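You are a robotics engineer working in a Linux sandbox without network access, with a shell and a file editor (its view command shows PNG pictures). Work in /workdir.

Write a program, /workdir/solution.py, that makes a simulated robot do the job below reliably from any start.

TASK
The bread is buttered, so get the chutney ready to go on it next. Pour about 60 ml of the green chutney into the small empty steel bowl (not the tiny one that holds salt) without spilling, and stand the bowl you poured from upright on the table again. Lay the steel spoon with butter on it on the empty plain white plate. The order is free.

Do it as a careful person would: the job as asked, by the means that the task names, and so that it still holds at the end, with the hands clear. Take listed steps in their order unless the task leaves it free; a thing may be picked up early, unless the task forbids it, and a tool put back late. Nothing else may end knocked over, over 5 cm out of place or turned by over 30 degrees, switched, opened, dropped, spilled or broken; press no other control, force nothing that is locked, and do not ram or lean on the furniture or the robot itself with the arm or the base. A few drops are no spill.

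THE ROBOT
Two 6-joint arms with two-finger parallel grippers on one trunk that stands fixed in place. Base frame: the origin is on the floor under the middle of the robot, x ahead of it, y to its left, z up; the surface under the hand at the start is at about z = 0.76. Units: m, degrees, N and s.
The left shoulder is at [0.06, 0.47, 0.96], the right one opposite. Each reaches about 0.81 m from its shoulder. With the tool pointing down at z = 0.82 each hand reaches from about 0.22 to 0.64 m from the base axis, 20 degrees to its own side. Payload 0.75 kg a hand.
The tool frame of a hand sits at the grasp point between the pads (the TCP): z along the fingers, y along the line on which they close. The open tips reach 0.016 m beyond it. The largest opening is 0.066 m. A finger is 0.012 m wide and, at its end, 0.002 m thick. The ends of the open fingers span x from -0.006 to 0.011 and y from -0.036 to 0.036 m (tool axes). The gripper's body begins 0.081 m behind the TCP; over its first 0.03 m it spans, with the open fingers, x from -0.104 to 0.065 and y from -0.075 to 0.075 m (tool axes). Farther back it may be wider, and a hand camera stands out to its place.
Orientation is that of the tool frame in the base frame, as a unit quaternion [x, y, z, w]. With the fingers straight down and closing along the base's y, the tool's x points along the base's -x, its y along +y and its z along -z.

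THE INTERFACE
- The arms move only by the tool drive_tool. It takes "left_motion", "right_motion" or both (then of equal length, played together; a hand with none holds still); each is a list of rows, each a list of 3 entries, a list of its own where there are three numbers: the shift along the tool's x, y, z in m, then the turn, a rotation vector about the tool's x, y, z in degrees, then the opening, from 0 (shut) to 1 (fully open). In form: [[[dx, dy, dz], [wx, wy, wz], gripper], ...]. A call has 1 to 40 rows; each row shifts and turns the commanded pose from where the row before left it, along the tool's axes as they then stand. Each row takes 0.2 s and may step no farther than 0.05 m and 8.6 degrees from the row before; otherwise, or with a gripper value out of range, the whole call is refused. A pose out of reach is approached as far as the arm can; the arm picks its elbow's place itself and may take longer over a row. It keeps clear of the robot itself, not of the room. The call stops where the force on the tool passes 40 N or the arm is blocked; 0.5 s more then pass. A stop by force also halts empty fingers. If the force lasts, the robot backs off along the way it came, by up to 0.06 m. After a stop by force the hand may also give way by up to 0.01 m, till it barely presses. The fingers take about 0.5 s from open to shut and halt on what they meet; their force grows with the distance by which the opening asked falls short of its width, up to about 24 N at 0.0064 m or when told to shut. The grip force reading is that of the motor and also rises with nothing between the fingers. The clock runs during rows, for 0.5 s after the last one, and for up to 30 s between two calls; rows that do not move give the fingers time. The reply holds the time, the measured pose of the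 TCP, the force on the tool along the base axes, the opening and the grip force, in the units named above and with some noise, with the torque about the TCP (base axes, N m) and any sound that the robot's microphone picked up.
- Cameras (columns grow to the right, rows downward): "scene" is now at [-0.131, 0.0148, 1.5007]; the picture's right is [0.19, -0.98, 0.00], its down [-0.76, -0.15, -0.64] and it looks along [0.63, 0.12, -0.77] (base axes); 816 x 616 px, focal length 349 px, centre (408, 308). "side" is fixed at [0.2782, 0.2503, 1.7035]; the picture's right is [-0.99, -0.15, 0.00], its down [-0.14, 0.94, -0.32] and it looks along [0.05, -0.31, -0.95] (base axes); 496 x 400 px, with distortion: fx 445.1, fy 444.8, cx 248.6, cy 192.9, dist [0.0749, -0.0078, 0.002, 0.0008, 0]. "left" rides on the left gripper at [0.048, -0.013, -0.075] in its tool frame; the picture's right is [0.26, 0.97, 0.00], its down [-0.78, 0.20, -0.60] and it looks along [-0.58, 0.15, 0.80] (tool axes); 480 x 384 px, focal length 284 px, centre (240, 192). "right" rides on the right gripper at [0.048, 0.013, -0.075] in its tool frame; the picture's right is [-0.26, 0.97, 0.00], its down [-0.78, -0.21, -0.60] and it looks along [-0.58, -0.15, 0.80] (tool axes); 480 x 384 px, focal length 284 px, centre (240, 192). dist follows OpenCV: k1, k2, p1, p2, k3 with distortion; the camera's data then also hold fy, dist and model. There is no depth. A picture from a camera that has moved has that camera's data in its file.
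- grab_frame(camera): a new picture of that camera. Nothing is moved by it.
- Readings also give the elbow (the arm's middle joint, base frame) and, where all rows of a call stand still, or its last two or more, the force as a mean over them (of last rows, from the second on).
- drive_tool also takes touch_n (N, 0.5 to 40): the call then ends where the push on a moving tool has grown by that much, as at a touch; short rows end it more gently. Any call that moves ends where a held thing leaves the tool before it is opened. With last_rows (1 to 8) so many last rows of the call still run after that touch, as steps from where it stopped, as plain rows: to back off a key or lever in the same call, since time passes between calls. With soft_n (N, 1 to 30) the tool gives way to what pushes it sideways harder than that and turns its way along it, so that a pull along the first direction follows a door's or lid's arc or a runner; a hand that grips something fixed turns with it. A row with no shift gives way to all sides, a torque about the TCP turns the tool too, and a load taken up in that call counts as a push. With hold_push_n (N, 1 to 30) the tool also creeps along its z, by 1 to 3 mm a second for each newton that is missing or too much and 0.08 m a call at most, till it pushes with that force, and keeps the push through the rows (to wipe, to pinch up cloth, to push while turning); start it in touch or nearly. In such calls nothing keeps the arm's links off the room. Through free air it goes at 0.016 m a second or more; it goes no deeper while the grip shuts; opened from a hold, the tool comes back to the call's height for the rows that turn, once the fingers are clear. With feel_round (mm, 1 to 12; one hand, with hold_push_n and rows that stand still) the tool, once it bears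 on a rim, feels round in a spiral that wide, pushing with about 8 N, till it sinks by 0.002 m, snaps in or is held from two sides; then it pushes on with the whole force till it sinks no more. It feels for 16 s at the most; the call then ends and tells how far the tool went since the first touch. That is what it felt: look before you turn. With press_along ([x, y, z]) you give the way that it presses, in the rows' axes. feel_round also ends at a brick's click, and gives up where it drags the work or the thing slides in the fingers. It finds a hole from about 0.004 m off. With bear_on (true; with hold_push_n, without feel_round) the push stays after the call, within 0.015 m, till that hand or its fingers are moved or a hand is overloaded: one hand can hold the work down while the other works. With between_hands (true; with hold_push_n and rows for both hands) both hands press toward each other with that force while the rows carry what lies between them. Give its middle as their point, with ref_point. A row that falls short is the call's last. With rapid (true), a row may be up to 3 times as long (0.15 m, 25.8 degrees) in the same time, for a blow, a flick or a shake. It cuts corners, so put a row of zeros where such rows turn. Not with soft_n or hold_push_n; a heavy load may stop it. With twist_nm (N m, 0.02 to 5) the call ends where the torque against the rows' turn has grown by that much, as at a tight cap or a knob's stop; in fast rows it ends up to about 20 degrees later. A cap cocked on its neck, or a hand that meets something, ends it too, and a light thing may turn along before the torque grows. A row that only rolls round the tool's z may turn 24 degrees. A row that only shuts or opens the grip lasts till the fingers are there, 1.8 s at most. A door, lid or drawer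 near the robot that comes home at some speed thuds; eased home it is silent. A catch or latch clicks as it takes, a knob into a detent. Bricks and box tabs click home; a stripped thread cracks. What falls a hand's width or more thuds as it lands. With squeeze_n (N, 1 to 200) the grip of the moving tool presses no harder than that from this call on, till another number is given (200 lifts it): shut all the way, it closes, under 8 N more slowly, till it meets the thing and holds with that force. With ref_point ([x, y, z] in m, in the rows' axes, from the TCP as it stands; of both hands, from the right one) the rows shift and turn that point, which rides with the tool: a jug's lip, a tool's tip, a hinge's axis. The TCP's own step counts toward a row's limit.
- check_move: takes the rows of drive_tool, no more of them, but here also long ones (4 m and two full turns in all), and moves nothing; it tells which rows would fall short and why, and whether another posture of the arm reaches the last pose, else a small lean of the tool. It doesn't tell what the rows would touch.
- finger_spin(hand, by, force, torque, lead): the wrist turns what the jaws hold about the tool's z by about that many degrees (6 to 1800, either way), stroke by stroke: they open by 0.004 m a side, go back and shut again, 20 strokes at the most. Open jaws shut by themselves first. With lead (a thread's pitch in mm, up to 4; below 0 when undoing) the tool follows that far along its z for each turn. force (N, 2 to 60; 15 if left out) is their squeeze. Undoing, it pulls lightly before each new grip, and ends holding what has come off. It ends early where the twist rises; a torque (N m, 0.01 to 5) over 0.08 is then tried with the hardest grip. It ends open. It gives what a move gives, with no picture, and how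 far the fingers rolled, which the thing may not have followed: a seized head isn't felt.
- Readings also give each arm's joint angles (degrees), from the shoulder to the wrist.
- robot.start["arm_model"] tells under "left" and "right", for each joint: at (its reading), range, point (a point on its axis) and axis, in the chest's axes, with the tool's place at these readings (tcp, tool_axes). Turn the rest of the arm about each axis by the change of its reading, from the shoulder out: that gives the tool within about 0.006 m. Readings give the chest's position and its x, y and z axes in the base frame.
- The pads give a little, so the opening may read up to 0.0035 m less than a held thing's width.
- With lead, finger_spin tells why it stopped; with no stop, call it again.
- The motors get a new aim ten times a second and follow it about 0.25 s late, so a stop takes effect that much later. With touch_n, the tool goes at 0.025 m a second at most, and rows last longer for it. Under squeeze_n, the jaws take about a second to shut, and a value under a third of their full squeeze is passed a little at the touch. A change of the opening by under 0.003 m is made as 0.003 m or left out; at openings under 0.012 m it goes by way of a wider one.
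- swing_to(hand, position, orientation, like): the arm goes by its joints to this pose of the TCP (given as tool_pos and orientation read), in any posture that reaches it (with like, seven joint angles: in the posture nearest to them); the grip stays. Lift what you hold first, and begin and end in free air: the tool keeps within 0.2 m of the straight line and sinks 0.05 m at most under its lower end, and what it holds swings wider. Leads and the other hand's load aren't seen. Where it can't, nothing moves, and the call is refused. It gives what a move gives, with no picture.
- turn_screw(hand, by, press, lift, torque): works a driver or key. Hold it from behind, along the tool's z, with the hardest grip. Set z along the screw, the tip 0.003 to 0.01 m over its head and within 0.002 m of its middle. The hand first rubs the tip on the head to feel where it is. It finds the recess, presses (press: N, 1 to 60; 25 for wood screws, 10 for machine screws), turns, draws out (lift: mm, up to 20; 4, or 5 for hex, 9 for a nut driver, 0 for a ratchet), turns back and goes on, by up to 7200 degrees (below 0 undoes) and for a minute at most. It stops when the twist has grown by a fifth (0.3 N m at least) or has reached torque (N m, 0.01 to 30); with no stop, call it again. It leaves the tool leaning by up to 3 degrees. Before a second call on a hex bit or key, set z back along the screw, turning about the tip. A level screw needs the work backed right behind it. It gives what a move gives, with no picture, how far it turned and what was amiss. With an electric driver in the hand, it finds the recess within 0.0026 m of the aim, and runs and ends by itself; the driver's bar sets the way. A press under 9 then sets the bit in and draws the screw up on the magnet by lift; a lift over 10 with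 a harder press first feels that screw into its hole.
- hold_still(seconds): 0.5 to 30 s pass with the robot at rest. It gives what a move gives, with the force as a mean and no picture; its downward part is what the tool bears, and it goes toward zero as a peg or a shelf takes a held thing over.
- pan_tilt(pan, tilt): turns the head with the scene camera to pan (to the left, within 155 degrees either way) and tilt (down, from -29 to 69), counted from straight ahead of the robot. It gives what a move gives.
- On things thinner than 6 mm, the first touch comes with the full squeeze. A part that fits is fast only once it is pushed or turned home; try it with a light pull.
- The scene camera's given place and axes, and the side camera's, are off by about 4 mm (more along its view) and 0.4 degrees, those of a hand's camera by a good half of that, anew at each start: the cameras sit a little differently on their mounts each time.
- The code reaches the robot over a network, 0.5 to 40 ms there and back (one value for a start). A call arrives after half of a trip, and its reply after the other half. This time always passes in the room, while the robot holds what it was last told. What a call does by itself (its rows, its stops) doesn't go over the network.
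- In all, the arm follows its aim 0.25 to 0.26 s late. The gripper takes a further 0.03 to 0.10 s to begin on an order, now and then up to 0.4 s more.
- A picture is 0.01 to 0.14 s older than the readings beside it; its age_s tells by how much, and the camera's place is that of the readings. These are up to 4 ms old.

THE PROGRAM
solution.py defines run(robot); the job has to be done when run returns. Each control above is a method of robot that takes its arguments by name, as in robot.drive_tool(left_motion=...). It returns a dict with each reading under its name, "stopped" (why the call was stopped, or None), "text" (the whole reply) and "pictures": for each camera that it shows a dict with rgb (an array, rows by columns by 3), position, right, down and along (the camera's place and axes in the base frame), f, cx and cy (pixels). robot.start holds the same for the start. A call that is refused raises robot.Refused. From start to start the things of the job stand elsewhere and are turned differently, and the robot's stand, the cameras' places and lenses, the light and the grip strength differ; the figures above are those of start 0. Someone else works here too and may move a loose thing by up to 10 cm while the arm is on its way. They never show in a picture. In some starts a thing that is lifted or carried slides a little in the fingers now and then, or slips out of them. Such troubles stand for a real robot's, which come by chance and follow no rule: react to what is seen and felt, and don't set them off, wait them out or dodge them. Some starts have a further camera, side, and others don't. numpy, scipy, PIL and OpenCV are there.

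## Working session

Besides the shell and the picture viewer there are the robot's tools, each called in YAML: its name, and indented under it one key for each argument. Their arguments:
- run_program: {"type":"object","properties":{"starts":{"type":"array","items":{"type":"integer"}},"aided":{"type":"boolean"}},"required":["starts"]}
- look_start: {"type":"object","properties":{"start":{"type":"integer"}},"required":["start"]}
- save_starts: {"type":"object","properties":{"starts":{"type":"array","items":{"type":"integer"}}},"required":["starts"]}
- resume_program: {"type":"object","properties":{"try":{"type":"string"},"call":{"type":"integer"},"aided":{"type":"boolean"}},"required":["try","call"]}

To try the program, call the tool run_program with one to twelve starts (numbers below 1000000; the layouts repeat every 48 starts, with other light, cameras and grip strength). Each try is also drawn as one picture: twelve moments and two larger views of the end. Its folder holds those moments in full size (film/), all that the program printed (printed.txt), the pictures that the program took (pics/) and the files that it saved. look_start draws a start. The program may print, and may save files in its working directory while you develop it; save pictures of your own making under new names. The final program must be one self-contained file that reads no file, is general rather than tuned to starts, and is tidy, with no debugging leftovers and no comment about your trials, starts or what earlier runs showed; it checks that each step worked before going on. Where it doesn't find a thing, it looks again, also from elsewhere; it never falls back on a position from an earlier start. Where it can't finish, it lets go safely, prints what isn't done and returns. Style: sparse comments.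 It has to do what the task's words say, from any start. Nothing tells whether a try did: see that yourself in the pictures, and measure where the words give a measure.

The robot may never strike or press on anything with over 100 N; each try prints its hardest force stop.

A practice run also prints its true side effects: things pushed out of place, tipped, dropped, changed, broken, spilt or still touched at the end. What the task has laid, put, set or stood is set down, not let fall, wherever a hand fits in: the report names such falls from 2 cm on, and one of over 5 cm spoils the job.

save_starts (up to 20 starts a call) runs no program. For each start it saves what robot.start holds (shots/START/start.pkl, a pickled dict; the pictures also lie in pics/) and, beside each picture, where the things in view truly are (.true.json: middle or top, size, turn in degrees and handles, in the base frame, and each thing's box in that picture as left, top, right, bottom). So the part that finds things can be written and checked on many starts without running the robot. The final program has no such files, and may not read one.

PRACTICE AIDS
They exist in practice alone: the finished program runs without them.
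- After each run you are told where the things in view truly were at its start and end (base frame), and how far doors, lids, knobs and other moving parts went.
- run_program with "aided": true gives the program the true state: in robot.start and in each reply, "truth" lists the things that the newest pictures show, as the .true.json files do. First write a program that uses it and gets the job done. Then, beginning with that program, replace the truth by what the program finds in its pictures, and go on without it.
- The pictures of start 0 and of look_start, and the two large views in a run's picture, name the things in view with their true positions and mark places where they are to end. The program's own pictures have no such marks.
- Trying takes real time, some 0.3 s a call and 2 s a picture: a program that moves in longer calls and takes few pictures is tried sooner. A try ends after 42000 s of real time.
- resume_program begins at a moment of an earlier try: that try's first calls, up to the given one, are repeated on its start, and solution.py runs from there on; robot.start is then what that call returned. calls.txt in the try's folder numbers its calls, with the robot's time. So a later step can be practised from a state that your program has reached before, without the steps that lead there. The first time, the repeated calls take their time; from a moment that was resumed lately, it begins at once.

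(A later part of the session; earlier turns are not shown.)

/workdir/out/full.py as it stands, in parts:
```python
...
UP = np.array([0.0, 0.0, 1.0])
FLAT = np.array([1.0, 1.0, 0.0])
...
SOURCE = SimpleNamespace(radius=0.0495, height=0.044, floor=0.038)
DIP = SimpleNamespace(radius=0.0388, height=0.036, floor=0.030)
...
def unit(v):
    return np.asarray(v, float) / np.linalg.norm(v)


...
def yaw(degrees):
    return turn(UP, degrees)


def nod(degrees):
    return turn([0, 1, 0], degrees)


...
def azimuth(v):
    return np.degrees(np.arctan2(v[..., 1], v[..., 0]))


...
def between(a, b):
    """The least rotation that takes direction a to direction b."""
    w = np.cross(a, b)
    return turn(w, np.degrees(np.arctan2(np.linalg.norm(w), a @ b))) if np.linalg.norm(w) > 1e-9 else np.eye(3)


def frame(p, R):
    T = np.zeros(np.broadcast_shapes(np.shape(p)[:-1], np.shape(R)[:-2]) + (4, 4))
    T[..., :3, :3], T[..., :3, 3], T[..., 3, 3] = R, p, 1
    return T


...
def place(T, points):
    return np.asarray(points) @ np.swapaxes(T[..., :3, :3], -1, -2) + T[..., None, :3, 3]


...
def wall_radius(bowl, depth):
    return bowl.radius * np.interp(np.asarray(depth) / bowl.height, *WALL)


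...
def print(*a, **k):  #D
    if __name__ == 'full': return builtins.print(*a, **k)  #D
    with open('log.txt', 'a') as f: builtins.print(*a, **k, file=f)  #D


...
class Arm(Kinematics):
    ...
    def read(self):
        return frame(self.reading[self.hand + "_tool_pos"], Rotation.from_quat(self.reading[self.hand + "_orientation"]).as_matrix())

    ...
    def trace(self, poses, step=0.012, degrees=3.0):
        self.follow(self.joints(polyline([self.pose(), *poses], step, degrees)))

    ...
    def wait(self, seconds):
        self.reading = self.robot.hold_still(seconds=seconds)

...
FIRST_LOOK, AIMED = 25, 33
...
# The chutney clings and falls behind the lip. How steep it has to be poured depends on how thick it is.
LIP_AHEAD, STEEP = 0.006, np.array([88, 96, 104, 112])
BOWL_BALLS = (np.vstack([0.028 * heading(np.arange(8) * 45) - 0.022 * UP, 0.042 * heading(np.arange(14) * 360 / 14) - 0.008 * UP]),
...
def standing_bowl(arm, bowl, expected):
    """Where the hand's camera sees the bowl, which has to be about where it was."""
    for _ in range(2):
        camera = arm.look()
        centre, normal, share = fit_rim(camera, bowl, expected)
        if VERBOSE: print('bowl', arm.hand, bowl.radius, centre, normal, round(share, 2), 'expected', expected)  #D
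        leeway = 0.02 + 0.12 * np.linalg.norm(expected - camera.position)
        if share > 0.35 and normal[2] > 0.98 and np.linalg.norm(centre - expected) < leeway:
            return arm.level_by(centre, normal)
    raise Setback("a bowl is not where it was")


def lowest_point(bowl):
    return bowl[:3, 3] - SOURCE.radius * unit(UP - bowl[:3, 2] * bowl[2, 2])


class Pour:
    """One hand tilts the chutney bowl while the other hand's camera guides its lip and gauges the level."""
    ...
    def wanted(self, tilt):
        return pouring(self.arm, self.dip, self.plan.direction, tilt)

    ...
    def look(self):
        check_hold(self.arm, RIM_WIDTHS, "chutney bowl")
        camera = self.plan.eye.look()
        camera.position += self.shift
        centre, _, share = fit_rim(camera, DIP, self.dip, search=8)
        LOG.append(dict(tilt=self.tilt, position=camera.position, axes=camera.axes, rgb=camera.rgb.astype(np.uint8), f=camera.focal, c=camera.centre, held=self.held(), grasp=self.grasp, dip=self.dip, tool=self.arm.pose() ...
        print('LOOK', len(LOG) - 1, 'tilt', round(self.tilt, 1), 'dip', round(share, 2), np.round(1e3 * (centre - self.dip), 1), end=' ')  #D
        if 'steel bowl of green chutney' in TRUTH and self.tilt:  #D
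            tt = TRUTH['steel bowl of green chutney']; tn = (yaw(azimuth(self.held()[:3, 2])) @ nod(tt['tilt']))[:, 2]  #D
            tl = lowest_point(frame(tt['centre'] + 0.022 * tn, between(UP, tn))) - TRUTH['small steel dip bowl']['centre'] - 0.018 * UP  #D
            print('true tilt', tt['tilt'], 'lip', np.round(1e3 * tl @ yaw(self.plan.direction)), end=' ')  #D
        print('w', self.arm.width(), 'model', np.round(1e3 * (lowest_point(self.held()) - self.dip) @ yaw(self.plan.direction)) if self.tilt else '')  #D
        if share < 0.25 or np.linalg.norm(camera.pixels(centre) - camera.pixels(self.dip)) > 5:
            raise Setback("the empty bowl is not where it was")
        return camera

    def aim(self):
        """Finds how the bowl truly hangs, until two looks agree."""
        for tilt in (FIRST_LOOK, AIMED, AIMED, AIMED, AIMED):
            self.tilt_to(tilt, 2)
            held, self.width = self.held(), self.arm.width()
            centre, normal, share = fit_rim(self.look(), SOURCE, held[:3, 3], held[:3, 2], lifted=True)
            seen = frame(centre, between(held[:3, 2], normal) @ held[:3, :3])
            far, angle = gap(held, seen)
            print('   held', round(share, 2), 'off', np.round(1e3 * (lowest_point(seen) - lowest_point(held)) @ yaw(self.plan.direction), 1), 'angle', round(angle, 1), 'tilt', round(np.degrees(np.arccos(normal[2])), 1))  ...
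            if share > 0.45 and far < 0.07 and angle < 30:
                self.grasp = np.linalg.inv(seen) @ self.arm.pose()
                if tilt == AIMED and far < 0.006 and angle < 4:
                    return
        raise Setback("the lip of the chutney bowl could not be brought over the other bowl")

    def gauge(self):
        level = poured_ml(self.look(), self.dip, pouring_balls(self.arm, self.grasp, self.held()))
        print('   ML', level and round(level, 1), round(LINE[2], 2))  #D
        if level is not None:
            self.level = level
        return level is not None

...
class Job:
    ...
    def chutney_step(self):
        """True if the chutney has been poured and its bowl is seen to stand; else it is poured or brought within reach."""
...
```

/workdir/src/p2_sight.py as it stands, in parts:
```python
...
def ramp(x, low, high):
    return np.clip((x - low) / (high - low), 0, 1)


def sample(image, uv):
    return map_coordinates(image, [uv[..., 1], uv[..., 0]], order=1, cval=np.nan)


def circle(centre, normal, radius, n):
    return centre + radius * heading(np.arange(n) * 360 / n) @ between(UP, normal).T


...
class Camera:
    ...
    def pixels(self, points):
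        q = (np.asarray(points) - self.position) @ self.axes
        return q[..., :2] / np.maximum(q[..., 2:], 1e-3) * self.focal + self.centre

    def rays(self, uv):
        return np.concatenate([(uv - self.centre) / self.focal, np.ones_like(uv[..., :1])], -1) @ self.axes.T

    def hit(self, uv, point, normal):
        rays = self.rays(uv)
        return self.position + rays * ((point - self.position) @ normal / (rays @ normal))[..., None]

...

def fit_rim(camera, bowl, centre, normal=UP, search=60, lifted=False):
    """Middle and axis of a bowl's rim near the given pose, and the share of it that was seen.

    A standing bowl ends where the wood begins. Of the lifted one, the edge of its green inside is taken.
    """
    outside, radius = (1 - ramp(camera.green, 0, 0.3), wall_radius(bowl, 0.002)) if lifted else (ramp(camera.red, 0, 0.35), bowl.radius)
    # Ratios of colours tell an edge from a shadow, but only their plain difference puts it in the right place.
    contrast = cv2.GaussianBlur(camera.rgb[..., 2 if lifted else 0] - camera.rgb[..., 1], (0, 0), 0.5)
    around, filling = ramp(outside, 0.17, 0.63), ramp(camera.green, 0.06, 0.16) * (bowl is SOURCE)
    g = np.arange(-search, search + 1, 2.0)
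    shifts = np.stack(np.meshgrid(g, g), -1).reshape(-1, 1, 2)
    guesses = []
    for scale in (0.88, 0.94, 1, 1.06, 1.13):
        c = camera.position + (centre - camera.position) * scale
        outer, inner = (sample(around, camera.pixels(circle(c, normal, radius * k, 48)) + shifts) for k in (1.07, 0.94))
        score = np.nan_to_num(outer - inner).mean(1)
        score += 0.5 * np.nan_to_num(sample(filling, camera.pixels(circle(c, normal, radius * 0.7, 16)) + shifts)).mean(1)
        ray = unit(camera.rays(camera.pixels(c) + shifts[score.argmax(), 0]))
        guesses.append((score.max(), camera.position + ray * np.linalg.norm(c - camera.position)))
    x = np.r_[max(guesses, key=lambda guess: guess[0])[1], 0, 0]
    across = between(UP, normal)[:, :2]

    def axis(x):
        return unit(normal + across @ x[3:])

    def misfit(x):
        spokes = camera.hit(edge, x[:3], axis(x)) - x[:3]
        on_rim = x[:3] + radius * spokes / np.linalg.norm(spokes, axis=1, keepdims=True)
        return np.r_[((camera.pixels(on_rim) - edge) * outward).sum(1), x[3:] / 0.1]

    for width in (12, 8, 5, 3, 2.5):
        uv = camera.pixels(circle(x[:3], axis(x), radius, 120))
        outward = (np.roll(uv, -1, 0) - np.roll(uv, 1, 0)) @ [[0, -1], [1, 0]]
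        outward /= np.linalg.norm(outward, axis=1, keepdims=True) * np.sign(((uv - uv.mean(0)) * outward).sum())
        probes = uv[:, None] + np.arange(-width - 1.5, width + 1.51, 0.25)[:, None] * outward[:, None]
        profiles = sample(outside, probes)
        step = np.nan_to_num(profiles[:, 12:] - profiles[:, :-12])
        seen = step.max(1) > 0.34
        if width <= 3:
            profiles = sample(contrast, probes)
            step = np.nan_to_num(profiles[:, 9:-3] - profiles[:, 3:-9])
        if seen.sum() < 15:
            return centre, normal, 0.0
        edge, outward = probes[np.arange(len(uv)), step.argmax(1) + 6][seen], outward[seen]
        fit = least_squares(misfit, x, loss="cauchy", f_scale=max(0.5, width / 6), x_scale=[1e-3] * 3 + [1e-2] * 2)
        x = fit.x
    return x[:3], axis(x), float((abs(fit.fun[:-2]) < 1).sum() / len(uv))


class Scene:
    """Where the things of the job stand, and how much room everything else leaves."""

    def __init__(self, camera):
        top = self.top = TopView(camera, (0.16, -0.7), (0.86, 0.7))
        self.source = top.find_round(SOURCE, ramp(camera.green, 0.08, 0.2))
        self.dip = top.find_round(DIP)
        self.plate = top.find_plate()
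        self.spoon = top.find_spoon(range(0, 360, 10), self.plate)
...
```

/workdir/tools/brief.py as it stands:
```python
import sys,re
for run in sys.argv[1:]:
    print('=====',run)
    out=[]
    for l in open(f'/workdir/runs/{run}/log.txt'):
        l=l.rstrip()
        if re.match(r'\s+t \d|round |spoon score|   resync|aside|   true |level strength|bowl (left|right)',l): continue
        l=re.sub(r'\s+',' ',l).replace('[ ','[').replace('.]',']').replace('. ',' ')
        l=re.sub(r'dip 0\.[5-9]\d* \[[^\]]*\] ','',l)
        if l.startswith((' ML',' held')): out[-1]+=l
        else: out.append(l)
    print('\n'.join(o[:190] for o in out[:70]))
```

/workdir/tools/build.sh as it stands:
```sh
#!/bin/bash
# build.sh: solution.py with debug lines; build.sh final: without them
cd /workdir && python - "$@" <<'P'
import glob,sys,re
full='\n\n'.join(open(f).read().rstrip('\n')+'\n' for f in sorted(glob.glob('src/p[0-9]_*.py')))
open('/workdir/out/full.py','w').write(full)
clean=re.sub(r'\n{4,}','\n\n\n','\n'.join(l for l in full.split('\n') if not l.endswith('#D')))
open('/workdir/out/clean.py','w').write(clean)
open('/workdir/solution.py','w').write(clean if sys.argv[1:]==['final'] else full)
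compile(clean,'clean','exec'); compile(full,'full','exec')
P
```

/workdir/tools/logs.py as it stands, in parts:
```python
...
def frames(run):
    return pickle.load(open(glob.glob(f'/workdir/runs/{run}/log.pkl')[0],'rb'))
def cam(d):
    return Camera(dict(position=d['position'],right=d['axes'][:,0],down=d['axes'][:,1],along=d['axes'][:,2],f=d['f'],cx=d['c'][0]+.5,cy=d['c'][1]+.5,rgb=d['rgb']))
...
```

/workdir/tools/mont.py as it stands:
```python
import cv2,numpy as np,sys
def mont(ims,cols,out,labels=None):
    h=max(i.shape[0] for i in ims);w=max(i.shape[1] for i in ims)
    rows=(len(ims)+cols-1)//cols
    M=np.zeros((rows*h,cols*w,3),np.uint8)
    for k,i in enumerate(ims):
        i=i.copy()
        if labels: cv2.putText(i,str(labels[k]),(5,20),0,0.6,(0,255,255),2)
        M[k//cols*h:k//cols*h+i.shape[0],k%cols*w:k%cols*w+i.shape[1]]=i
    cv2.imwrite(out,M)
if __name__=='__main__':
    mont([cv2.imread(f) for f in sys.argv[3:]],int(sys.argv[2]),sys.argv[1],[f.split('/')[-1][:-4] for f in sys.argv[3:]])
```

View /workdir/out/a.png

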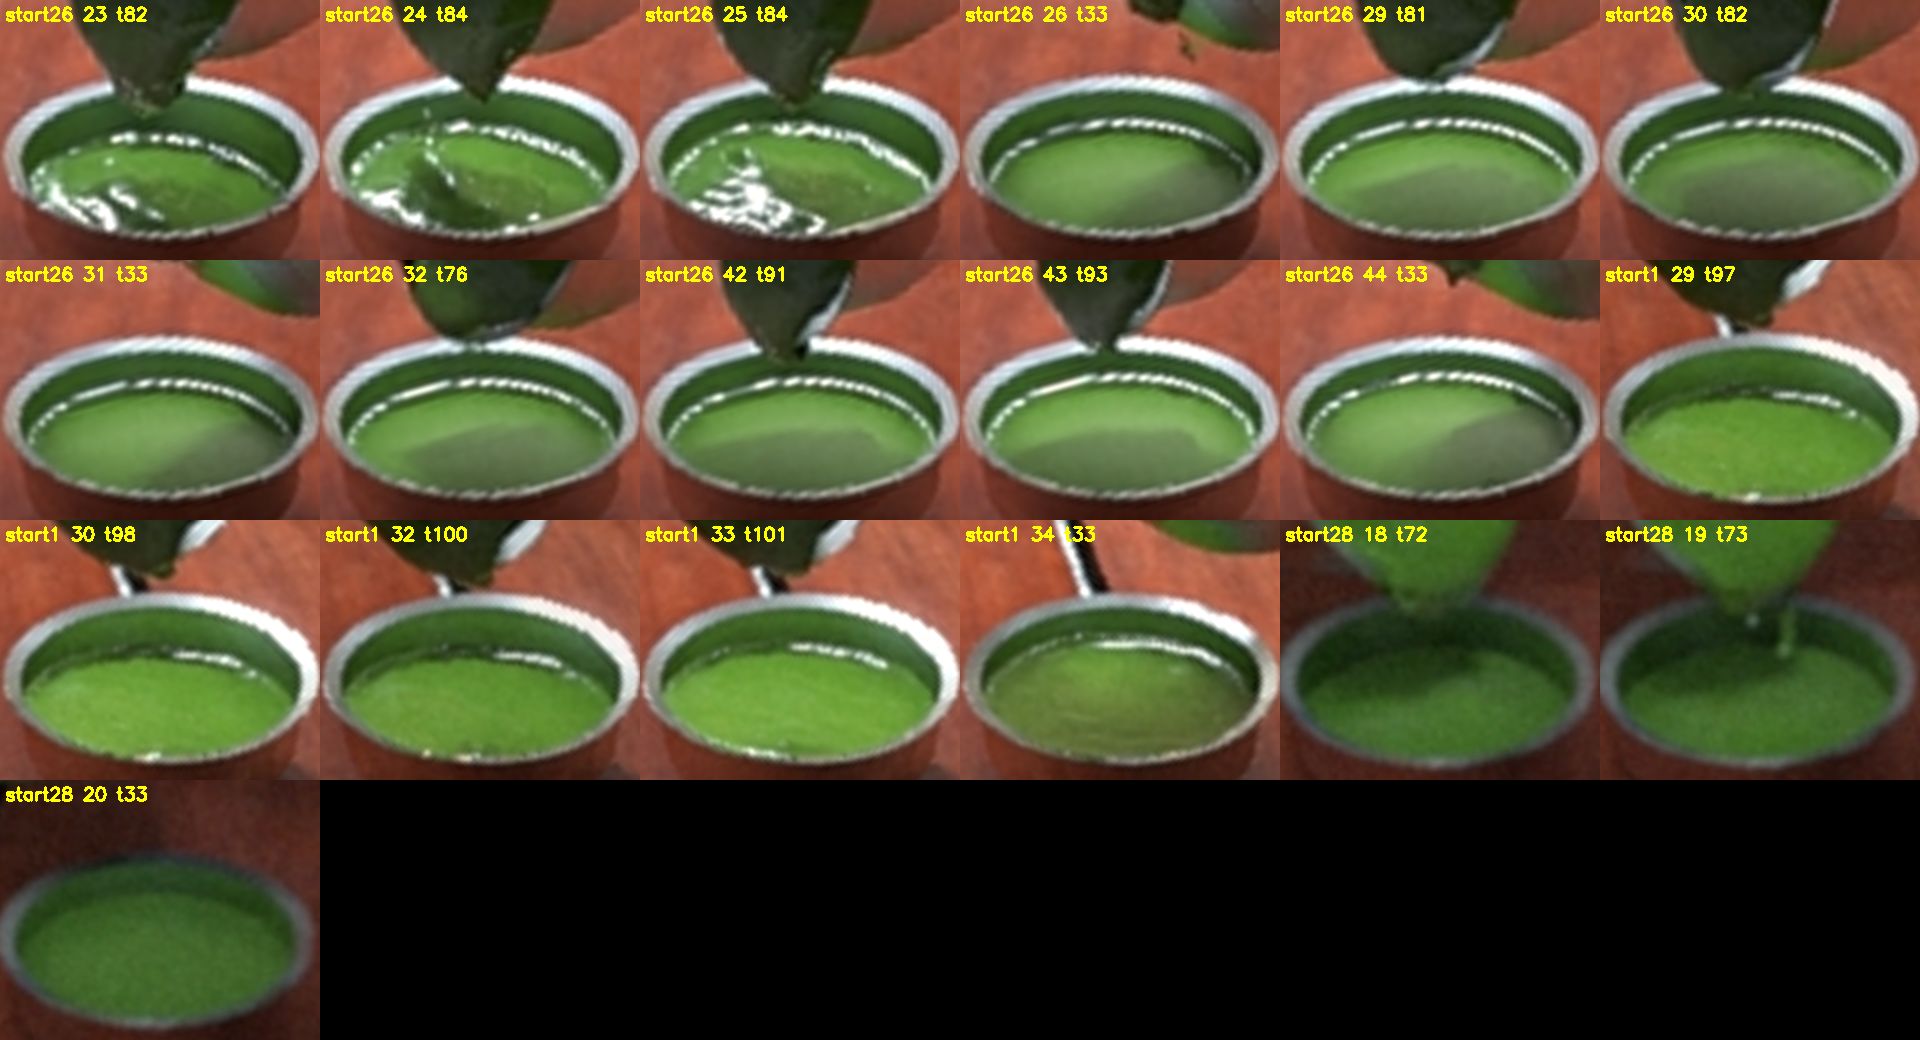

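```bash
cd /workdir
python - <<'E'
import re
s=open('/workdir/src/p2_sight.py').read()
old=s[s.index('def fit_rim('):s.index('class Scene:')]
new='''def fit_rim(camera, bowl, centre, normal=UP, search=60, lifted=False):
    """Middle and axis of a bowl's rim near the given pose, and the share of it that was seen.

    A standing bowl ends where the wood begins. Of the lifted one, the edge of its green inside is taken.
    """
    outside, radius = (1 - ramp(camera.green, 0, 0.3), wall_radius(bowl, 0.002)) if lifted else (ramp(camera.red, 0, 0.35), bowl.radius)
    # Ratios of colours tell an edge from a shadow, but only their plain difference puts it in the right place.
    contrast = cv2.GaussianBlur(camera.rgb[..., 2 if lifted else 0] - camera.rgb[..., 1], (0, 0), 0.5)
    around, filling = ramp(outside, 0.17, 0.63), ramp(camera.green, 0.06, 0.16) * (bowl is SOURCE)
    g = np.arange(-search, search + 1, 2.0)
    shifts = np.stack(np.meshgrid(g, g), -1).reshape(-1, 1, 2)
    fits = []
    for scale in (0.86, 0.93, 1, 1.07, 1.15):
        c = camera.position + (centre - camera.position) * scale
        outer, inner = (sample(around, camera.pixels(circle(c, normal, radius * k, 48)) + shifts) for k in (1.07, 0.94))
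        score = np.nan_to_num(outer - inner).mean(1)
        score += 0.5 * np.nan_to_num(sample(filling, camera.pixels(circle(c, normal, radius * 0.7, 16)) + shifts)).mean(1)
        ray = unit(camera.rays(camera.pixels(c) + shifts[score.argmax(), 0]))
        guess = camera.position + ray * np.linalg.norm(c - camera.position)
        fits += [snap_circle(camera, outside, contrast, radius, guess, normal, widths) for widths in ((12, 8, 5, 3, 2.5), (5, 3, 3, 2.5))]
    FITS[:] = fits  #D
    return max(fits, key=lambda fit: fit[2])


def snap_circle(camera, outside, contrast, radius, centre, normal, widths):
    """Draws a circle in space onto the edge near it, which is sought within ever fewer pixels."""
    x, across = np.r_[centre, 0, 0], between(UP, normal)[:, :2]

    def axis(x):
        return unit(normal + across @ x[3:])

    def misfit(x):
        spokes = camera.hit(edge, x[:3], axis(x)) - x[:3]
        on_rim = x[:3] + radius * spokes / np.linalg.norm(spokes, axis=1, keepdims=True)
        return np.r_[((camera.pixels(on_rim) - edge) * outward).sum(1), x[3:] / 0.1]

    for width in widths:
        uv = camera.pixels(circle(x[:3], axis(x), radius, 120))
        outward = (np.roll(uv, -1, 0) - np.roll(uv, 1, 0)) @ [[0, -1], [1, 0]]
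        outward /= np.linalg.norm(outward, axis=1, keepdims=True) * np.sign(((uv - uv.mean(0)) * outward).sum())
        probes = uv[:, None] + np.arange(-width - 1.5, width + 1.51, 0.25)[:, None] * outward[:, None]
        profiles = sample(outside, probes)
        step = np.nan_to_num(profiles[:, 12:] - profiles[:, :-12])
        seen = step.max(1) > 0.34
        if width <= 3:
            profiles = sample(contrast, probes)
            step = np.nan_to_num(profiles[:, 9:-3] - profiles[:, 3:-9])
        if seen.sum() < 15:
            return centre, normal, 0.0
        edge, outward = probes[np.arange(len(uv)), step.argmax(1) + 6][seen], outward[seen]
        fit = least_squares(misfit, x, loss="cauchy", f_scale=max(0.5, width / 6), x_scale=[1e-3] * 3 + [1e-2] * 2, ftol=1e-4)
        x = fit.x
    return x[:3], axis(x), float(np.exp(-(fit.fun[:-2] / 0.9) ** 2).sum() / len(uv))


FITS = []  #D


'''
open('/workdir/src/p2_sight.py','w').write(s.replace(old,new))
E
bash tools/build.sh; cd tools; cat > t_multi.py <<'E'
from logs import *
import time
for run in ['021_start14','021_start1','021_start26','021_start28','020_start0','020_start1','020_start7','017_start6','017_start7']:
    L=frames(run)
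    for i in (0,1,2):
        if i>=len(L): continue
        d=L[i]; c=cam(d); v=unit(d['dip']-c.position)
        t=time.time(); D,dn,ds=fit_rim(c,DIP,d['dip']); t=time.time()-t
        o=sorted({(round(1e3*(f[0]-D)@v/3)*3,round(f[2],2)) for f in full.FITS},key=lambda a:-a[1])
        s=f'{run} {i} {t:.1f}s dip {1e3*(D-d["dip"])@v:5.1f} {ds:.2f} others {[a for a in o if abs(a[0])>3][:2]}'
        if i:
            H=d['held']; ce,n,sh=fit_rim(c,SOURCE,H[:3,3],H[:3,2],lifted=True)
            tt=d['truth']['steel bowl of green chutney']; td=np.array(d['truth']['small steel dip bowl']['centre'])+0.018*UP
            tn=(yaw(azimuth(n))@nod(tt['tilt']))[:,2]; lip=lambda ce,n: lowest_point(frame(ce,between(UP,n)))
            true=lip(tt['centre']+.022*tn,tn)-td
            o=sorted({(round(1e3*(f[0]-ce)@v/3)*3,round(f[2],2)) for f in full.FITS},key=lambda a:-a[1])
            s+=f' | held {sh:.2f} err {np.round(1e3*(lip(ce,n)-D-true))} others {[a for a in o if abs(a[0])>3][:2]}'
        print(s)
E
python t_multi.py
```

```text
021_start14 0 0.2s dip  22.2 0.80 others [(-24, 0.61)]
021_start14 1 0.3s dip  23.1 0.81 others [] | held 0.62 err [ 3.  1. -2.] others []
021_start14 2 0.2s dip  21.9 0.80 others [(-24, 0.64), (-24, 0.63)] | held 0.49 err [ 4.  1. -4.] others [(9, 0.4)]
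021_start1 0 0.2s dip  -0.2 0.91 others []
021_start1 1 0.2s dip   0.9 0.88 others [] | held 0.56 err [ 3.  2. -2.] others []
021_start1 2 0.2s dip   1.3 0.89 others [] | held 0.60 err [ 4. -1. -2.] others []
021_start26 0 0.2s dip  -0.1 0.96 others []
021_start26 1 0.2s dip   1.1 0.97 others [] | held 0.59 err [ 3. -0. -1.] others []
021_start26 2 0.2s dip   1.1 0.96 others [] | held 0.63 err [ 4. -0. -0.] others []
021_start28 0 0.2s dip  -1.3 0.91 others []
021_start28 1 0.2s dip  -0.3 0.87 others [] | held 0.60 err [-2. -5. -1.] others []
021_start28 2 0.2s dip  -2.2 0.88 others [] | held 0.71 err [-1. -7. -2.] others [(27, 0.45)]
020_start0 0 0.2s dip   1.2 0.91 others []
020_start0 1 0.2s dip   0.2 0.83 others [] | held 0.86 err [ 3. -1. -2.] others []
020_start0 2 0.3s dip   1.7 0.89 others [] | held 0.84 err [ 2. -0. -2.] others [(9, 0.61)]
020_start1 0 0.2s dip   3.8 0.82 others []
020_start1 1 0.2s dip   3.2 0.89 others [] | held 0.81 err [ 3.  2. -2.] others []
020_start1 2 0.2s dip   3.6 0.89 others [] | held 0.80 err [ 3.  2. -2.] others [(69, 0.48)]
020_start7 0 0.2s dip   3.3 0.88 others [(-30, 0.61), (-30, 0.59)]
020_start7 1 0.2s dip   4.1 0.85 others [(-30, 0.61), (-30, 0.6)] | held 0.84 err [2. 3. 0.] others []
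020_start7 2 0.2s dip   2.5 0.85 others [(-30, 0.63), (-27, 0.6)] | held 0.85 err [2. 2. 0.] others []
017_start6 0 0.2s dip   2.6 0.91 others []
017_start6 1 0.2s dip   3.1 0.91 others [] | held 0.81 err [ 2.  1. -1.] others [(45, 0.45)]
017_start6 2 0.2s dip   3.6 0.91 others [] | held 0.81 err [ 3.  3. -0.] others []
017_start7 0 0.2s dip  -0.4 0.79 others []
017_start7 1 0.2s dip  -1.1 0.83 others [] | held 0.57 err [ 3. -0. -3.] others []
017_start7 2 0.2s dip  -1.3 0.85 others [] | held 0.42 err [  5.  -9. -10.] others []
```

```bash
cd /workdir/tools && cat > t_track.py <<'E'
from logs import *
for run in sys.argv[1:]:
    L=frames(run); out=[]
    D=np.median([fit_rim(cam(d),DIP,d['dip'])[0] for d in L[:3]],0)
    for i in range(2,len(L),2):
        d=L[i]; c=cam(d); H=d['held']; ce,n,sh=fit_rim(c,SOURCE,H[:3,3],H[:3,2],24,lifted=True)
        tt=d['truth']['steel bowl of green chutney']; td=np.array(d['truth']['small steel dip bowl']['centre'])+0.018*UP
        tn=(yaw(azimuth(H[:3,2]))@nod(tt['tilt']))[:,2]; lip=lambda ce,n: lowest_point(frame(ce,between(UP,n)))
        true=lip(tt['centre']+.022*tn,tn)-td
        f=lambda v:','.join(str(int(x)) for x in np.round(1e3*v@yaw(d['direction'])))
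        out.append(f"t{d['tilt']:.0f} {sh:.2f} fit {f(lip(ce,n)-D-true)} mod {f(lowest_point(H)-D-true)}")
    print(run,' | '.join(out[:18]))
E
python t_track.py 021_start14 021_start1 021_start26 021_start28 020_start0 020_start7 017_start6
```

```text
021_start14 t33 0.49 fit -3,1,-4 mod -5,-1,-5 | t41 0.61 fit 0,3,-3 mod -6,1,-5 | t47 0.60 fit 6,6,-1 mod -8,1,-6 | t53 0.52 fit 3,5,0 mod -10,0,-7 | t59 0.39 fit 10,8,1 mod -12,-1,-9 | t65 0.39 fit 7,6,2 mod -15,-2,-8 | t68 0.34 fit -2,-4,-3 mod -15,-1,-9 | t69 0.36 fit -2,-4,-5 mod -16,-2,-9 | t72 0.39 fit 0,-1,-4 mod -18,-2,-10 | t76 0.39 fit 1,0,-2 mod -18,-3,-9 | t77 0.43 fit 2,-1,-4 mod -19,-2,-9 | t80 0.44 fit -2,-5,-7 mod -20,-2,-9 | t33 0.33 fit 2,-8,-5 mod -3,3,-3
021_start1 t33 0.60 fit -3,1,-2 mod -4,0,-5 | t41 0.68 fit -3,1,-2 mod -3,1,-6 | t47 0.58 fit -2,2,1 mod -5,1,-7 | t53 0.51 fit 1,2,2 mod -5,-1,-8 | t59 0.51 fit 1,4,2 mod -7,-1,-10 | t65 0.38 fit -1,-7,-2 mod -8,-1,-10 | t71 0.40 fit 0,-5,-1 mod -11,-2,-11 | t77 0.42 fit 6,4,4 mod -11,-3,-11 | t80 0.39 fit -14,-16,-8 mod -12,-3,-11 | t83 0.34 fit -12,-14,-7 mod -13,-3,-11 | t86 0.37 fit -2,0,2 mod -14,-3,-11 | t90 0.35 fit -20,-22,-12 mod -15,-3,-12 | t92 0.37 fit -14,-17,-8 mod -15,-3,-11 | t95 0.40 fit -14,-20,-10 mod -16,-3,-11 | t98 0.34 fit -18,-24,-12 mod -16,-3,-10 | t100 0.32 fit -13,-20,-10 mod -16,-3,-10 | t33 0.39 fit 12,5,3 mod -3,3,-2
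021_start26 t33 0.63 fit -4,2,0 mod -6,2,1 | t41 0.76 fit -5,0,-1 mod -5,3,1 | t47 0.70 fit -1,5,2 mod -6,5,2 | t53 0.54 fit 8,13,5 mod -7,5,3 | t59 0.51 fit 2,9,3 mod -6,7,4 | t65 0.46 fit 11,20,8 mod -7,7,4 | t68 0.46 fit 7,14,6 mod -6,8,5 | t71 0.39 fit 3,7,3 mod -6,8,6 | t74 0.42 fit 5,12,4 mod -5,9,6 | t77 0.46 fit -18,-29,-16 mod -5,9,6 | t80 0.43 fit -16,-27,-16 mod -5,8,7 | t84 0.39 fit -15,-21,-15 mod -5,9,7 | t33 0.48 fit -8,-2,-2 mod -3,2,0 | t79 0.44 fit -23,-34,-17 mod -5,9,7 | t82 0.40 fit -68,-95,-38 mod -4,9,7 | t76 0.39 fit -14,-24,-13 mod -5,8,7 | t79 0.41 fit -20,-31,-15 mod -5,8,7 | t82 0.33 fit 53,65,14 mod -4,9,6
021_start28 t33 0.71 fit -2,4,-2 mod -3,6,-4 | t41 0.71 fit -3,4,-1 mod -3,6,-2 | t47 0.67 fit -3,2,0 mod -4,5,-2 | t53 0.42 fit 14,-13,7 mod -4,6,-3 | t59 0.50 fit -5,2,1 mod -5,5,-4 | t65 0.48 fit 10,-12,6 mod -6,6,-5 | t66 0.45 fit -2,15,-9 mod -6,6,-5 | t69 0.49 fit -7,3,0 mod -7,6,-5 | t72 0.48 fit -6,3,1 mod -7,6,-5 | t33 0.37 fit 0,23,-4 mod -3,5,-1
020_start0 t33 0.84 fit -3,1,-2 mod -8,3,-4 | t40 0.76 fit -4,0,-1 mod -9,2,-3 | t46 0.80 fit -2,0,0 mod -11,1,-1 | t52 0.62 fit 10,-2,2 mod -11,0,-1 | t58 0.51 fit 16,-4,5 mod -12,0,-1 | t61 0.40 fit 12,-4,-1 mod -13,-1,-1 | t63 0.40 fit 11,1,6 mod -13,-1,-1 | t64 0.35 fit 9,2,2 mod -13,0,0 | t66 0.40 fit 9,1,3 mod -13,-1,-1 | t68 0.44 fit 7,2,1 mod -12,-1,0 | t70 0.44 fit 13,-1,4 mod -12,-1,-1 | t72 0.44 fit 14,-1,6 mod -13,-1,-1 | t74 0.46 fit 14,-1,6 mod -13,-1,0 | t33 0.44 fit -30,8,-12 mod -6,2,-2
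020_start7 t33 0.85 fit 0,-3,1 mod 0,-3,2 | t25 0.90 fit -14,-38,1 mod 6,-20,26 | t37 0.81 fit -1,-3,0 mod -3,-1,0 | t43 0.70 fit -3,-2,-2 mod -2,-2,0 | t49 0.64 fit 6,-4,-1 mod 0,-3,2 | t55 0.60 fit -4,-2,0 mod 1,-4,2 | t56 0.57 fit -4,-2,-1 mod 1,-3,0 | t58 0.56 fit -4,-2,0 mod 2,-3,1 | t60 0.51 fit -7,-2,-1 mod 2,-3,1 | t62 0.48 fit 18,-6,2 mod 2,-4,0 | t64 0.45 fit 12,-5,-1 mod 2,-3,1
017_start6 t40 0.81 fit 0,-4,0 mod 9,-13,5 | t46 0.79 fit 0,-6,0 mod 20,-20,12 | t52 0.81 fit -2,-6,0 mod 3,-11,2 | t58 0.83 fit -1,-6,0 mod 2,-9,2 | t64 0.63 fit 1,-6,1 mod 0,-8,2 | t70 0.44 fit -4,-4,0 mod 2,-7,4 | t73 0.41 fit -9,-2,-1 mod 1,-7,3 | t77 0.47 fit -8,-2,0 mod 0,-7,4 | t80 0.42 fit 20,-13,7 mod 1,-7,3 | t82 0.44 fit 20,-12,6 mod 1,-8,3 | t84 0.44 fit 19,-13,6 mod 0,-8,4 | t86 0.46 fit -8,0,1 mod 1,-7,4 | t87 0.43 fit -9,-1,0 mod 1,-7,3
```

```bash
cd /workdir && python - <<'E'
p='/workdir/src/p5_job.py'; s=open(p).read()
s=s.replace("if share > 0.35 and normal[2]","if share > 0.3 and normal[2]").replace("if share < 0.25 or np.linalg","if share < 0.2 or np.linalg").replace("if share > 0.45 and far < 0.07","if share > 0.38 and far < 0.07")
open(p,'w').write(s)
p='/workdir/src/p4_plan.py'; s=open(p).read()
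s=s.replace("LIP_AHEAD, STEEP = 0.006,","LIP_AHEAD, STEEP = 0.003,")
open(p,'w').write(s)
E
bash tools/build.sh; cat > src/e_dump.py <<'E'

_run = Pour.run
def dump(self):
    self.dip = self.dip + 0.085 * unit((self.arm.shoulder - self.dip) * FLAT) + 0.01 * UP
    self.arm.trace([self.wanted(AIMED) @ self.grasp])
    self.tilt_to(96, 2)
    for _ in range(2): self.arm.wait(25)
    self.tilt_to(AIMED, 2)
    self.arm.wait(3)
    raise SystemError
_tilt = Pour.tilt_to
def tilt_to(self, tilt, degrees):
    if tilt == 0:
        self.arm.wait(10); self.gauge(); pickle.dump(LOG, open('log.pkl', 'wb'))
        dump(self)
    _tilt(self, tilt, degrees)
if MODE == 'A':
    Pour.tilt_to = tilt_to
else:
    Pour.run = lambda self: (self.aim(), dump(self))
def set_down(arm, way, widths, old=set_down):
    import sys
    if sys.exc_info()[0] is not SystemError: old(arm, way, widths)
def run(robot):
    job = Job(robot)
    try:
        for _ in range(3): job.chutney_step()
    except SystemError:
        pass
E
(cat out/full.py; echo "MODE = 'A'"; cat src/e_dump.py) > solution.py; python -c "import ast;ast.parse(open('solution.py').read())"
```

```text
(no output)
```

run_program:
  starts: [26,28,0]
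  aided: true

```text
start 26: the program ran to its end; ended at 343 s after 141 calls; force stops 0; side effects: spilled 7 ml or g; chutney bowl is still touched; something was spilt; picture: runs/022_start26/film.png
truly, at the start (base frame, m): steel bowl of green chutney middle [0.461, -0.076, 0.782], turned 86.0 degrees; small steel dip bowl middle [0.559, 0.059, 0.778], turned -116.0 degrees; plank table top [0.47, -0.05, 0.76], turned -90.0 degrees; steel butter spoon middle [0.303, -0.181, 0.766], turned 77.0 degrees; side plate middle [0.36, 0.215, 0.77], turned -90.0 degrees; butter-smeared bread slice middle [0.312, 0.017, 0.786]; bread slice middle [0.298, 0.012, 0.773]; speckled side plate middle [0.296, 0.009, 0.769], turned -90.0 degrees; tomato slice middle [0.358, 0.393, 0.774], turned -15.0 degrees; tomato slice middle [0.364, 0.402, 0.767], turned -7.0 degrees; tomato slice middle [0.295, 0.41, 0.767], turned 33.0 degrees; tomato ketchup bottle flip lid middle [0.675, -0.3, 0.96], turned to -0.0 degrees (shut 0.0, open 150.0); steel plate of salad slices middle [0.34, 0.455, 0.769], turned -90.0 degrees; tomato slice middle [0.325, 0.463, 0.768], turned 171.0 degrees; tomato ketchup bottle middle [0.675, -0.3, 0.858], turned -98.0 degrees; tiny steel salt bowl middle [0.652, -0.205, 0.774], turned -90.0 degrees
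truly, at the end (base frame, m): steel bowl of green chutney middle [0.531, 0.139, 0.865], turned 76.0 degrees; small steel dip bowl middle [0.559, 0.059, 0.778], turned -116.0 degrees; plank table top [0.47, -0.05, 0.76], turned -90.0 degrees; steel butter spoon middle [0.303, -0.181, 0.766], turned 77.0 degrees; side plate middle [0.36, 0.215, 0.77], turned -90.0 degrees; tomato ketchup bottle flip lid middle [0.675, -0.3, 0.96], turned to -0.0 degrees (shut 0.0, open 150.0); tiny steel salt bowl middle [0.652, -0.205, 0.774], turned -90.0 degrees; tomato ketchup bottle middle [0.675, -0.3, 0.858], turned -98.0 degrees; block of soft butter middle [0.635, 0.311, 0.777]; steel butter dish middle [0.635, 0.31, 0.767], turned -90.0 degrees; butter-smeared bread slice middle [0.312, 0.017, 0.786]; bread slice middle [0.298, 0.012, 0.773]; tomato slice middle [0.358, 0.393, 0.774], turned -15.0 degrees; tomato slice middle [0.364, 0.402, 0.767], turned -7.0 degrees; speckled side plate middle [0.296, 0.009, 0.769], turned -90.0 degrees; dial middle [0.69, -0.43, 0.808], turned to 0.0 degrees (shut 0.0, open 355.0)
truly, parts that move: tomato ketchup bottle flip lid turns from 0 (shut) to 150 (open) degrees: -0 at the start, -0 to -0 on the way, -0 at the end; lunch box lid turns from 0 (shut) to 105 (open) degrees: -0 at the start, -0 to -0 on the way, -0 at the end; sandwich press lid turns from 0 (shut) to 100 (open) degrees: -0 at the start, -0 to -0 on the way, -0 at the end; dial turns from 0 (shut) to 355 (open) degrees: 0 at the start, 0 to 0 on the way, 0 at the end

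start 28: the program crashed; ended at 25 s after 8 calls; force stops 0; side effects: none; picture: runs/022_start28/film.png
truly, at the start (base frame, m): steel bowl of green chutney middle [0.557, -0.272, 0.782], turned -66.0 degrees; small steel dip bowl middle [0.592, 0.035, 0.778], turned -101.0 degrees; plank table top [0.52, -0.05, 0.76], turned -90.0 degrees; steel butter spoon middle [0.353, -0.181, 0.766], turned 77.0 degrees; side plate middle [0.41, 0.215, 0.77], turned -90.0 degrees; butter-smeared bread slice middle [0.362, 0.017, 0.786]; bread slice middle [0.348, 0.012, 0.773]; speckled side plate middle [0.346, 0.009, 0.769], turned -90.0 degrees; tomato ketchup bottle flip lid middle [0.725, -0.3, 0.96], turned to -0.0 degrees (shut 0.0, open 150.0); tomato slice middle [0.408, 0.393, 0.774], turned -15.0 degrees; tiny steel salt bowl middle [0.702, -0.205, 0.774], turned -90.0 degrees; tomato ketchup bottle middle [0.725, -0.3, 0.858], turned -98.0 degrees; lunch box lid middle [0.58, -0.473, 0.827], turned to -0.0 degrees (shut 0.0, open 105.0); tomato slice middle [0.345, 0.41, 0.767], turned 33.0 degrees; tomato slice middle [0.414, 0.402, 0.767], turned -7.0 degrees; lunch box middle [0.58, -0.47, 0.782], turned -2.0 degrees
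truly, at the end (base frame, m): steel bowl of green chutney middle [0.557, -0.272, 0.782], turned -66.0 degrees; small steel dip bowl middle [0.592, 0.035, 0.778], turned -101.0 degrees; plank table top [0.52, -0.05, 0.76], turned -90.0 degrees; steel butter spoon middle [0.353, -0.181, 0.766], turned 77.0 degrees; side plate middle [0.41, 0.215, 0.77], turned -90.0 degrees; block of soft butter middle [0.685, 0.311, 0.777]; steel butter dish middle [0.685, 0.31, 0.767], turned -90.0 degrees; tomato slice middle [0.408, 0.393, 0.774], turned -15.0 degrees; tomato slice middle [0.414, 0.402, 0.767], turned -7.0 degrees; bread slice middle [0.662, 0.518, 0.786]; bread slice middle [0.659, 0.52, 0.773]; plate of spare bread middle [0.66, 0.52, 0.769], turned -50.0 degrees; cucumber slice middle [0.449, 0.478, 0.766], turned 156.0 degrees; butter-smeared bread slice middle [0.362, 0.017, 0.786]; steel plate of salad slices middle [0.39, 0.455, 0.769], turned -90.0 degrees; tomato slice middle [0.345, 0.41, 0.767], turned 33.0 degrees
truly, parts that move: tomato ketchup bottle flip lid turns from 0 (shut) to 150 (open) degrees: -0 at the start, -0 to -0 on the way, -0 at the end; lunch box lid turns from 0 (shut) to 105 (open) degrees: -0 at the start, -0 to -0 on the way, -0 at the end; sandwich press lid turns from 0 (shut) to 100 (open) degrees: -0 at the start, -0 to -0 on the way, -0 at the end; sandwich press switch turns from -7 (shut) to 7 (open) degrees: -7 at the start, -7 to -7 on the way, -7 at the end
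Traceback (most recent call last):
  File "solution.py", line 1226, in run
    for _ in range(3): job.chutney_step()
                       ~~~~~~~~~~~~~~~~^^
  File "solution.py", line 1138, in chutney_step
    arm, pour = plan.arm, self.post_lookout(plan) if plan.eye else None
                          ~~~~~~~~~~~~~~~~~^^^^^^
  File "solution.py", line 1169, in post_lookout
    eye.trace([shifted(plan.lookout, standing_bowl(eye, DIP, dip) - dip)])
                                     ~~~~~~~~~~~~~^^^^^^^^^^^^^^^
  File "solution.py", line 953, in standing_bowl
    raise Setback("a bowl is not where it was")
<run_path>.Setback: a bowl is not where it was

start 0: the program ran to its end; ended at 199 s after 78 calls; force stops 0; side effects: spilled 32 ml or g; chutney bowl is still touched; something was spilt; picture: runs/022_start0/film.png
truly, at the start (base frame, m): steel bowl of green chutney middle [0.489, -0.192, 0.782], turned -155.0 degrees; small steel dip bowl middle [0.553, 0.001, 0.778], turned -32.0 degrees; plank table top [0.47, -0.1, 0.76], turned -90.0 degrees; steel butter spoon middle [0.303, -0.231, 0.766], turned 77.0 degrees; side plate middle [0.36, 0.165, 0.77], turned -90.0 degrees; butter-smeared bread slice middle [0.312, -0.033, 0.786]; bread slice middle [0.298, -0.038, 0.773]; speckled side plate middle [0.296, -0.041, 0.769], turned -90.0 degrees; tomato slice middle [0.358, 0.343, 0.774], turned -15.0 degrees; tomato slice middle [0.364, 0.352, 0.767], turned -7.0 degrees; tomato slice middle [0.295, 0.36, 0.767], turned 33.0 degrees; block of soft butter middle [0.635, 0.261, 0.777]; steel plate of salad slices middle [0.34, 0.405, 0.769], turned -90.0 degrees; tomato slice middle [0.325, 0.413, 0.768], turned 171.0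 degrees; steel butter dish middle [0.635, 0.26, 0.767], turned -90.0 degrees; cucumber slice middle [0.399, 0.428, 0.766], turned 156.0 degrees
truly, at the end (base frame, m): steel bowl of green chutney middle [0.531, -0.084, 0.866], turned -149.0 degrees; small steel dip bowl middle [0.553, 0.001, 0.778], turned -32.0 degrees; plank table top [0.47, -0.1, 0.76], turned -90.0 degrees; steel butter spoon middle [0.303, -0.231, 0.766], turned 77.0 degrees; side plate middle [0.36, 0.165, 0.77], turned -90.0 degrees; block of soft butter middle [0.635, 0.261, 0.777]; steel butter dish middle [0.635, 0.26, 0.767], turned -90.0 degrees; tiny steel salt bowl middle [0.652, -0.255, 0.774], turned -90.0 degrees; butter-smeared bread slice middle [0.312, -0.033, 0.786]; tomato ketchup bottle flip lid middle [0.675, -0.35, 0.96], turned to -0.0 degrees (shut 0.0, open 150.0); tomato ketchup bottle middle [0.675, -0.35, 0.858], turned -98.0 degrees; tomato slice middle [0.358, 0.343, 0.774], turned -15.0 degrees; bread slice middle [0.298, -0.038, 0.773]; tomato slice middle [0.364, 0.352, 0.767], turned -7.0 degrees; speckled side plate middle [0.296, -0.041, 0.769], turned -90.0 degrees; cucumber slice middle [0.399, 0.428, 0.766], turned 156.0 degrees
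truly, parts that move: lunch box lid turns from 0 (shut) to 105 (open) degrees: -0 at the start, -0 to -0 on the way, -0 at the end; sandwich press lid turns from 0 (shut) to 100 (open) degrees: -0 at the start, -0 to -0 on the way, -0 at the end; tomato ketchup bottle flip lid turns from 0 (shut) to 150 (open) degrees: -0 at the start, -0 to -0 on the way, -0 at the end; dial turns from 0 (shut) to 355 (open) degrees: 0 at the start, 0 to 0 on the way, 0 at the end
```

```bash
cd /workdir && (cat out/full.py; echo "MODE = 'B'"; cat src/e_dump.py) > solution.py; cat runs/022_start28/log.txt | tail -8; ls runs/022_start28/pics; for s in 26 0; do python tools/brief.py 022_start$s | grep -o "LOOK [0-9]* tilt [0-9.]*\|ML [0-9.]*\|None" | paste -sd' ' | sed 's/LOOK //g; s/tilt /t/g; s/ML //g'; done
```

```text
spoon score 0.94 [ 0.349 -0.179  0.769] 76.0
   true steel bowl of green chutney [0.557, -0.272, 0.782] tilt 0 yaw -66.0 [-9.  0. 22.]
   true small steel dip bowl [0.592, 0.035, 0.778] tilt 0 yaw -101.0 [-6. -1. 18.]
chutney plan right -14.5 dir 150 [-10.9  -1.7  -0.5  -1.4  60.   96. ]
   t 23.7 left 31 miss [-3.6 -5.2 -1.8] q [ -15.   29.  101. -120.   45.  -91.] lead [ 0.4  0.5 -0.7 -0.  -0.7 -0.1] F 16 w 0.066
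   t 25.1 left 4 miss [-4.7 -9.2 -0.1] q [ -16.   34.  102. -124.   48.  -86.] lead [ 0.5  0.5  0.4 -0.1  0.   0.7] F 6 w 0.066
bowl left 0.0388 [0.5506 0.0251 0.7517] [-0.0268 -0.1123  0.9933] 0.91 expected [0.586 0.034 0.796]
bowl left 0.0388 [0.5505 0.025  0.7519] [-0.0221 -0.1138  0.9933] 0.91 expected [0.586 0.034 0.796]
000_left.json
000_left.png
000_right.json
000_right.png
000_scene.json
000_scene.png
000_side.json
000_side.png
005_scene.json
005_scene.png
009_left.json
009_left.png
010_left.json
010_left.png
0 t0.0 1 t25 2 t33 3 t38 0.0 4 t41.0 0.0 5 t44.0 0.0 6 t47.0 0.0 7 t50.0 0.0 8 t53.0 0.0 9 t56.0 0.0 10 t59.0 0.0 11 t62.0 12.9 12 t65.0 20.6 13 t65.3 21.9 14 t68.3 23.3 15 t71.3 26.0 16 t74.1 43.0 17 t74.4 45.9 18 t75.9 45.9 19 t77.4 38.6 20 t79.2 45.9 21 t79.5 37.2 22 t81.4 53.4 23 t33 44.4 24 t75.4 43.0 25 t76.9 44.4 26 t78.4 44.4 27 t79.9 44.4 28 t81.4 44.4 29 t82.9 44.4 30 t84.4 44.4 31 t85.9 44.4 32 t87.4 50.4 33 t87.7 67.1 34 t33 47.4 35 t81.7 70.2 36 t33 51.9 37 t75.7 70.2 38 t33 61.0 39 t33 61.0
0 t0.0 1 t25 2 t33 3 t38 0.0 4 t41.0 0.0 5 t44.0 0.0 6 t47.0 0.0 7 t50.0 0.0 8 t53.0 3.4 9 t56.0 21.9 10 t56.3 26.0 11 t56.6 28.7 12 t59.2 28.7 13 t61.8 28.7 14 t64.4 44.4 15 t64.7 51.9 16 t65.0 51.9 17 t66.5 53.4 18 t33 56.4 19 t33 56.4
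```

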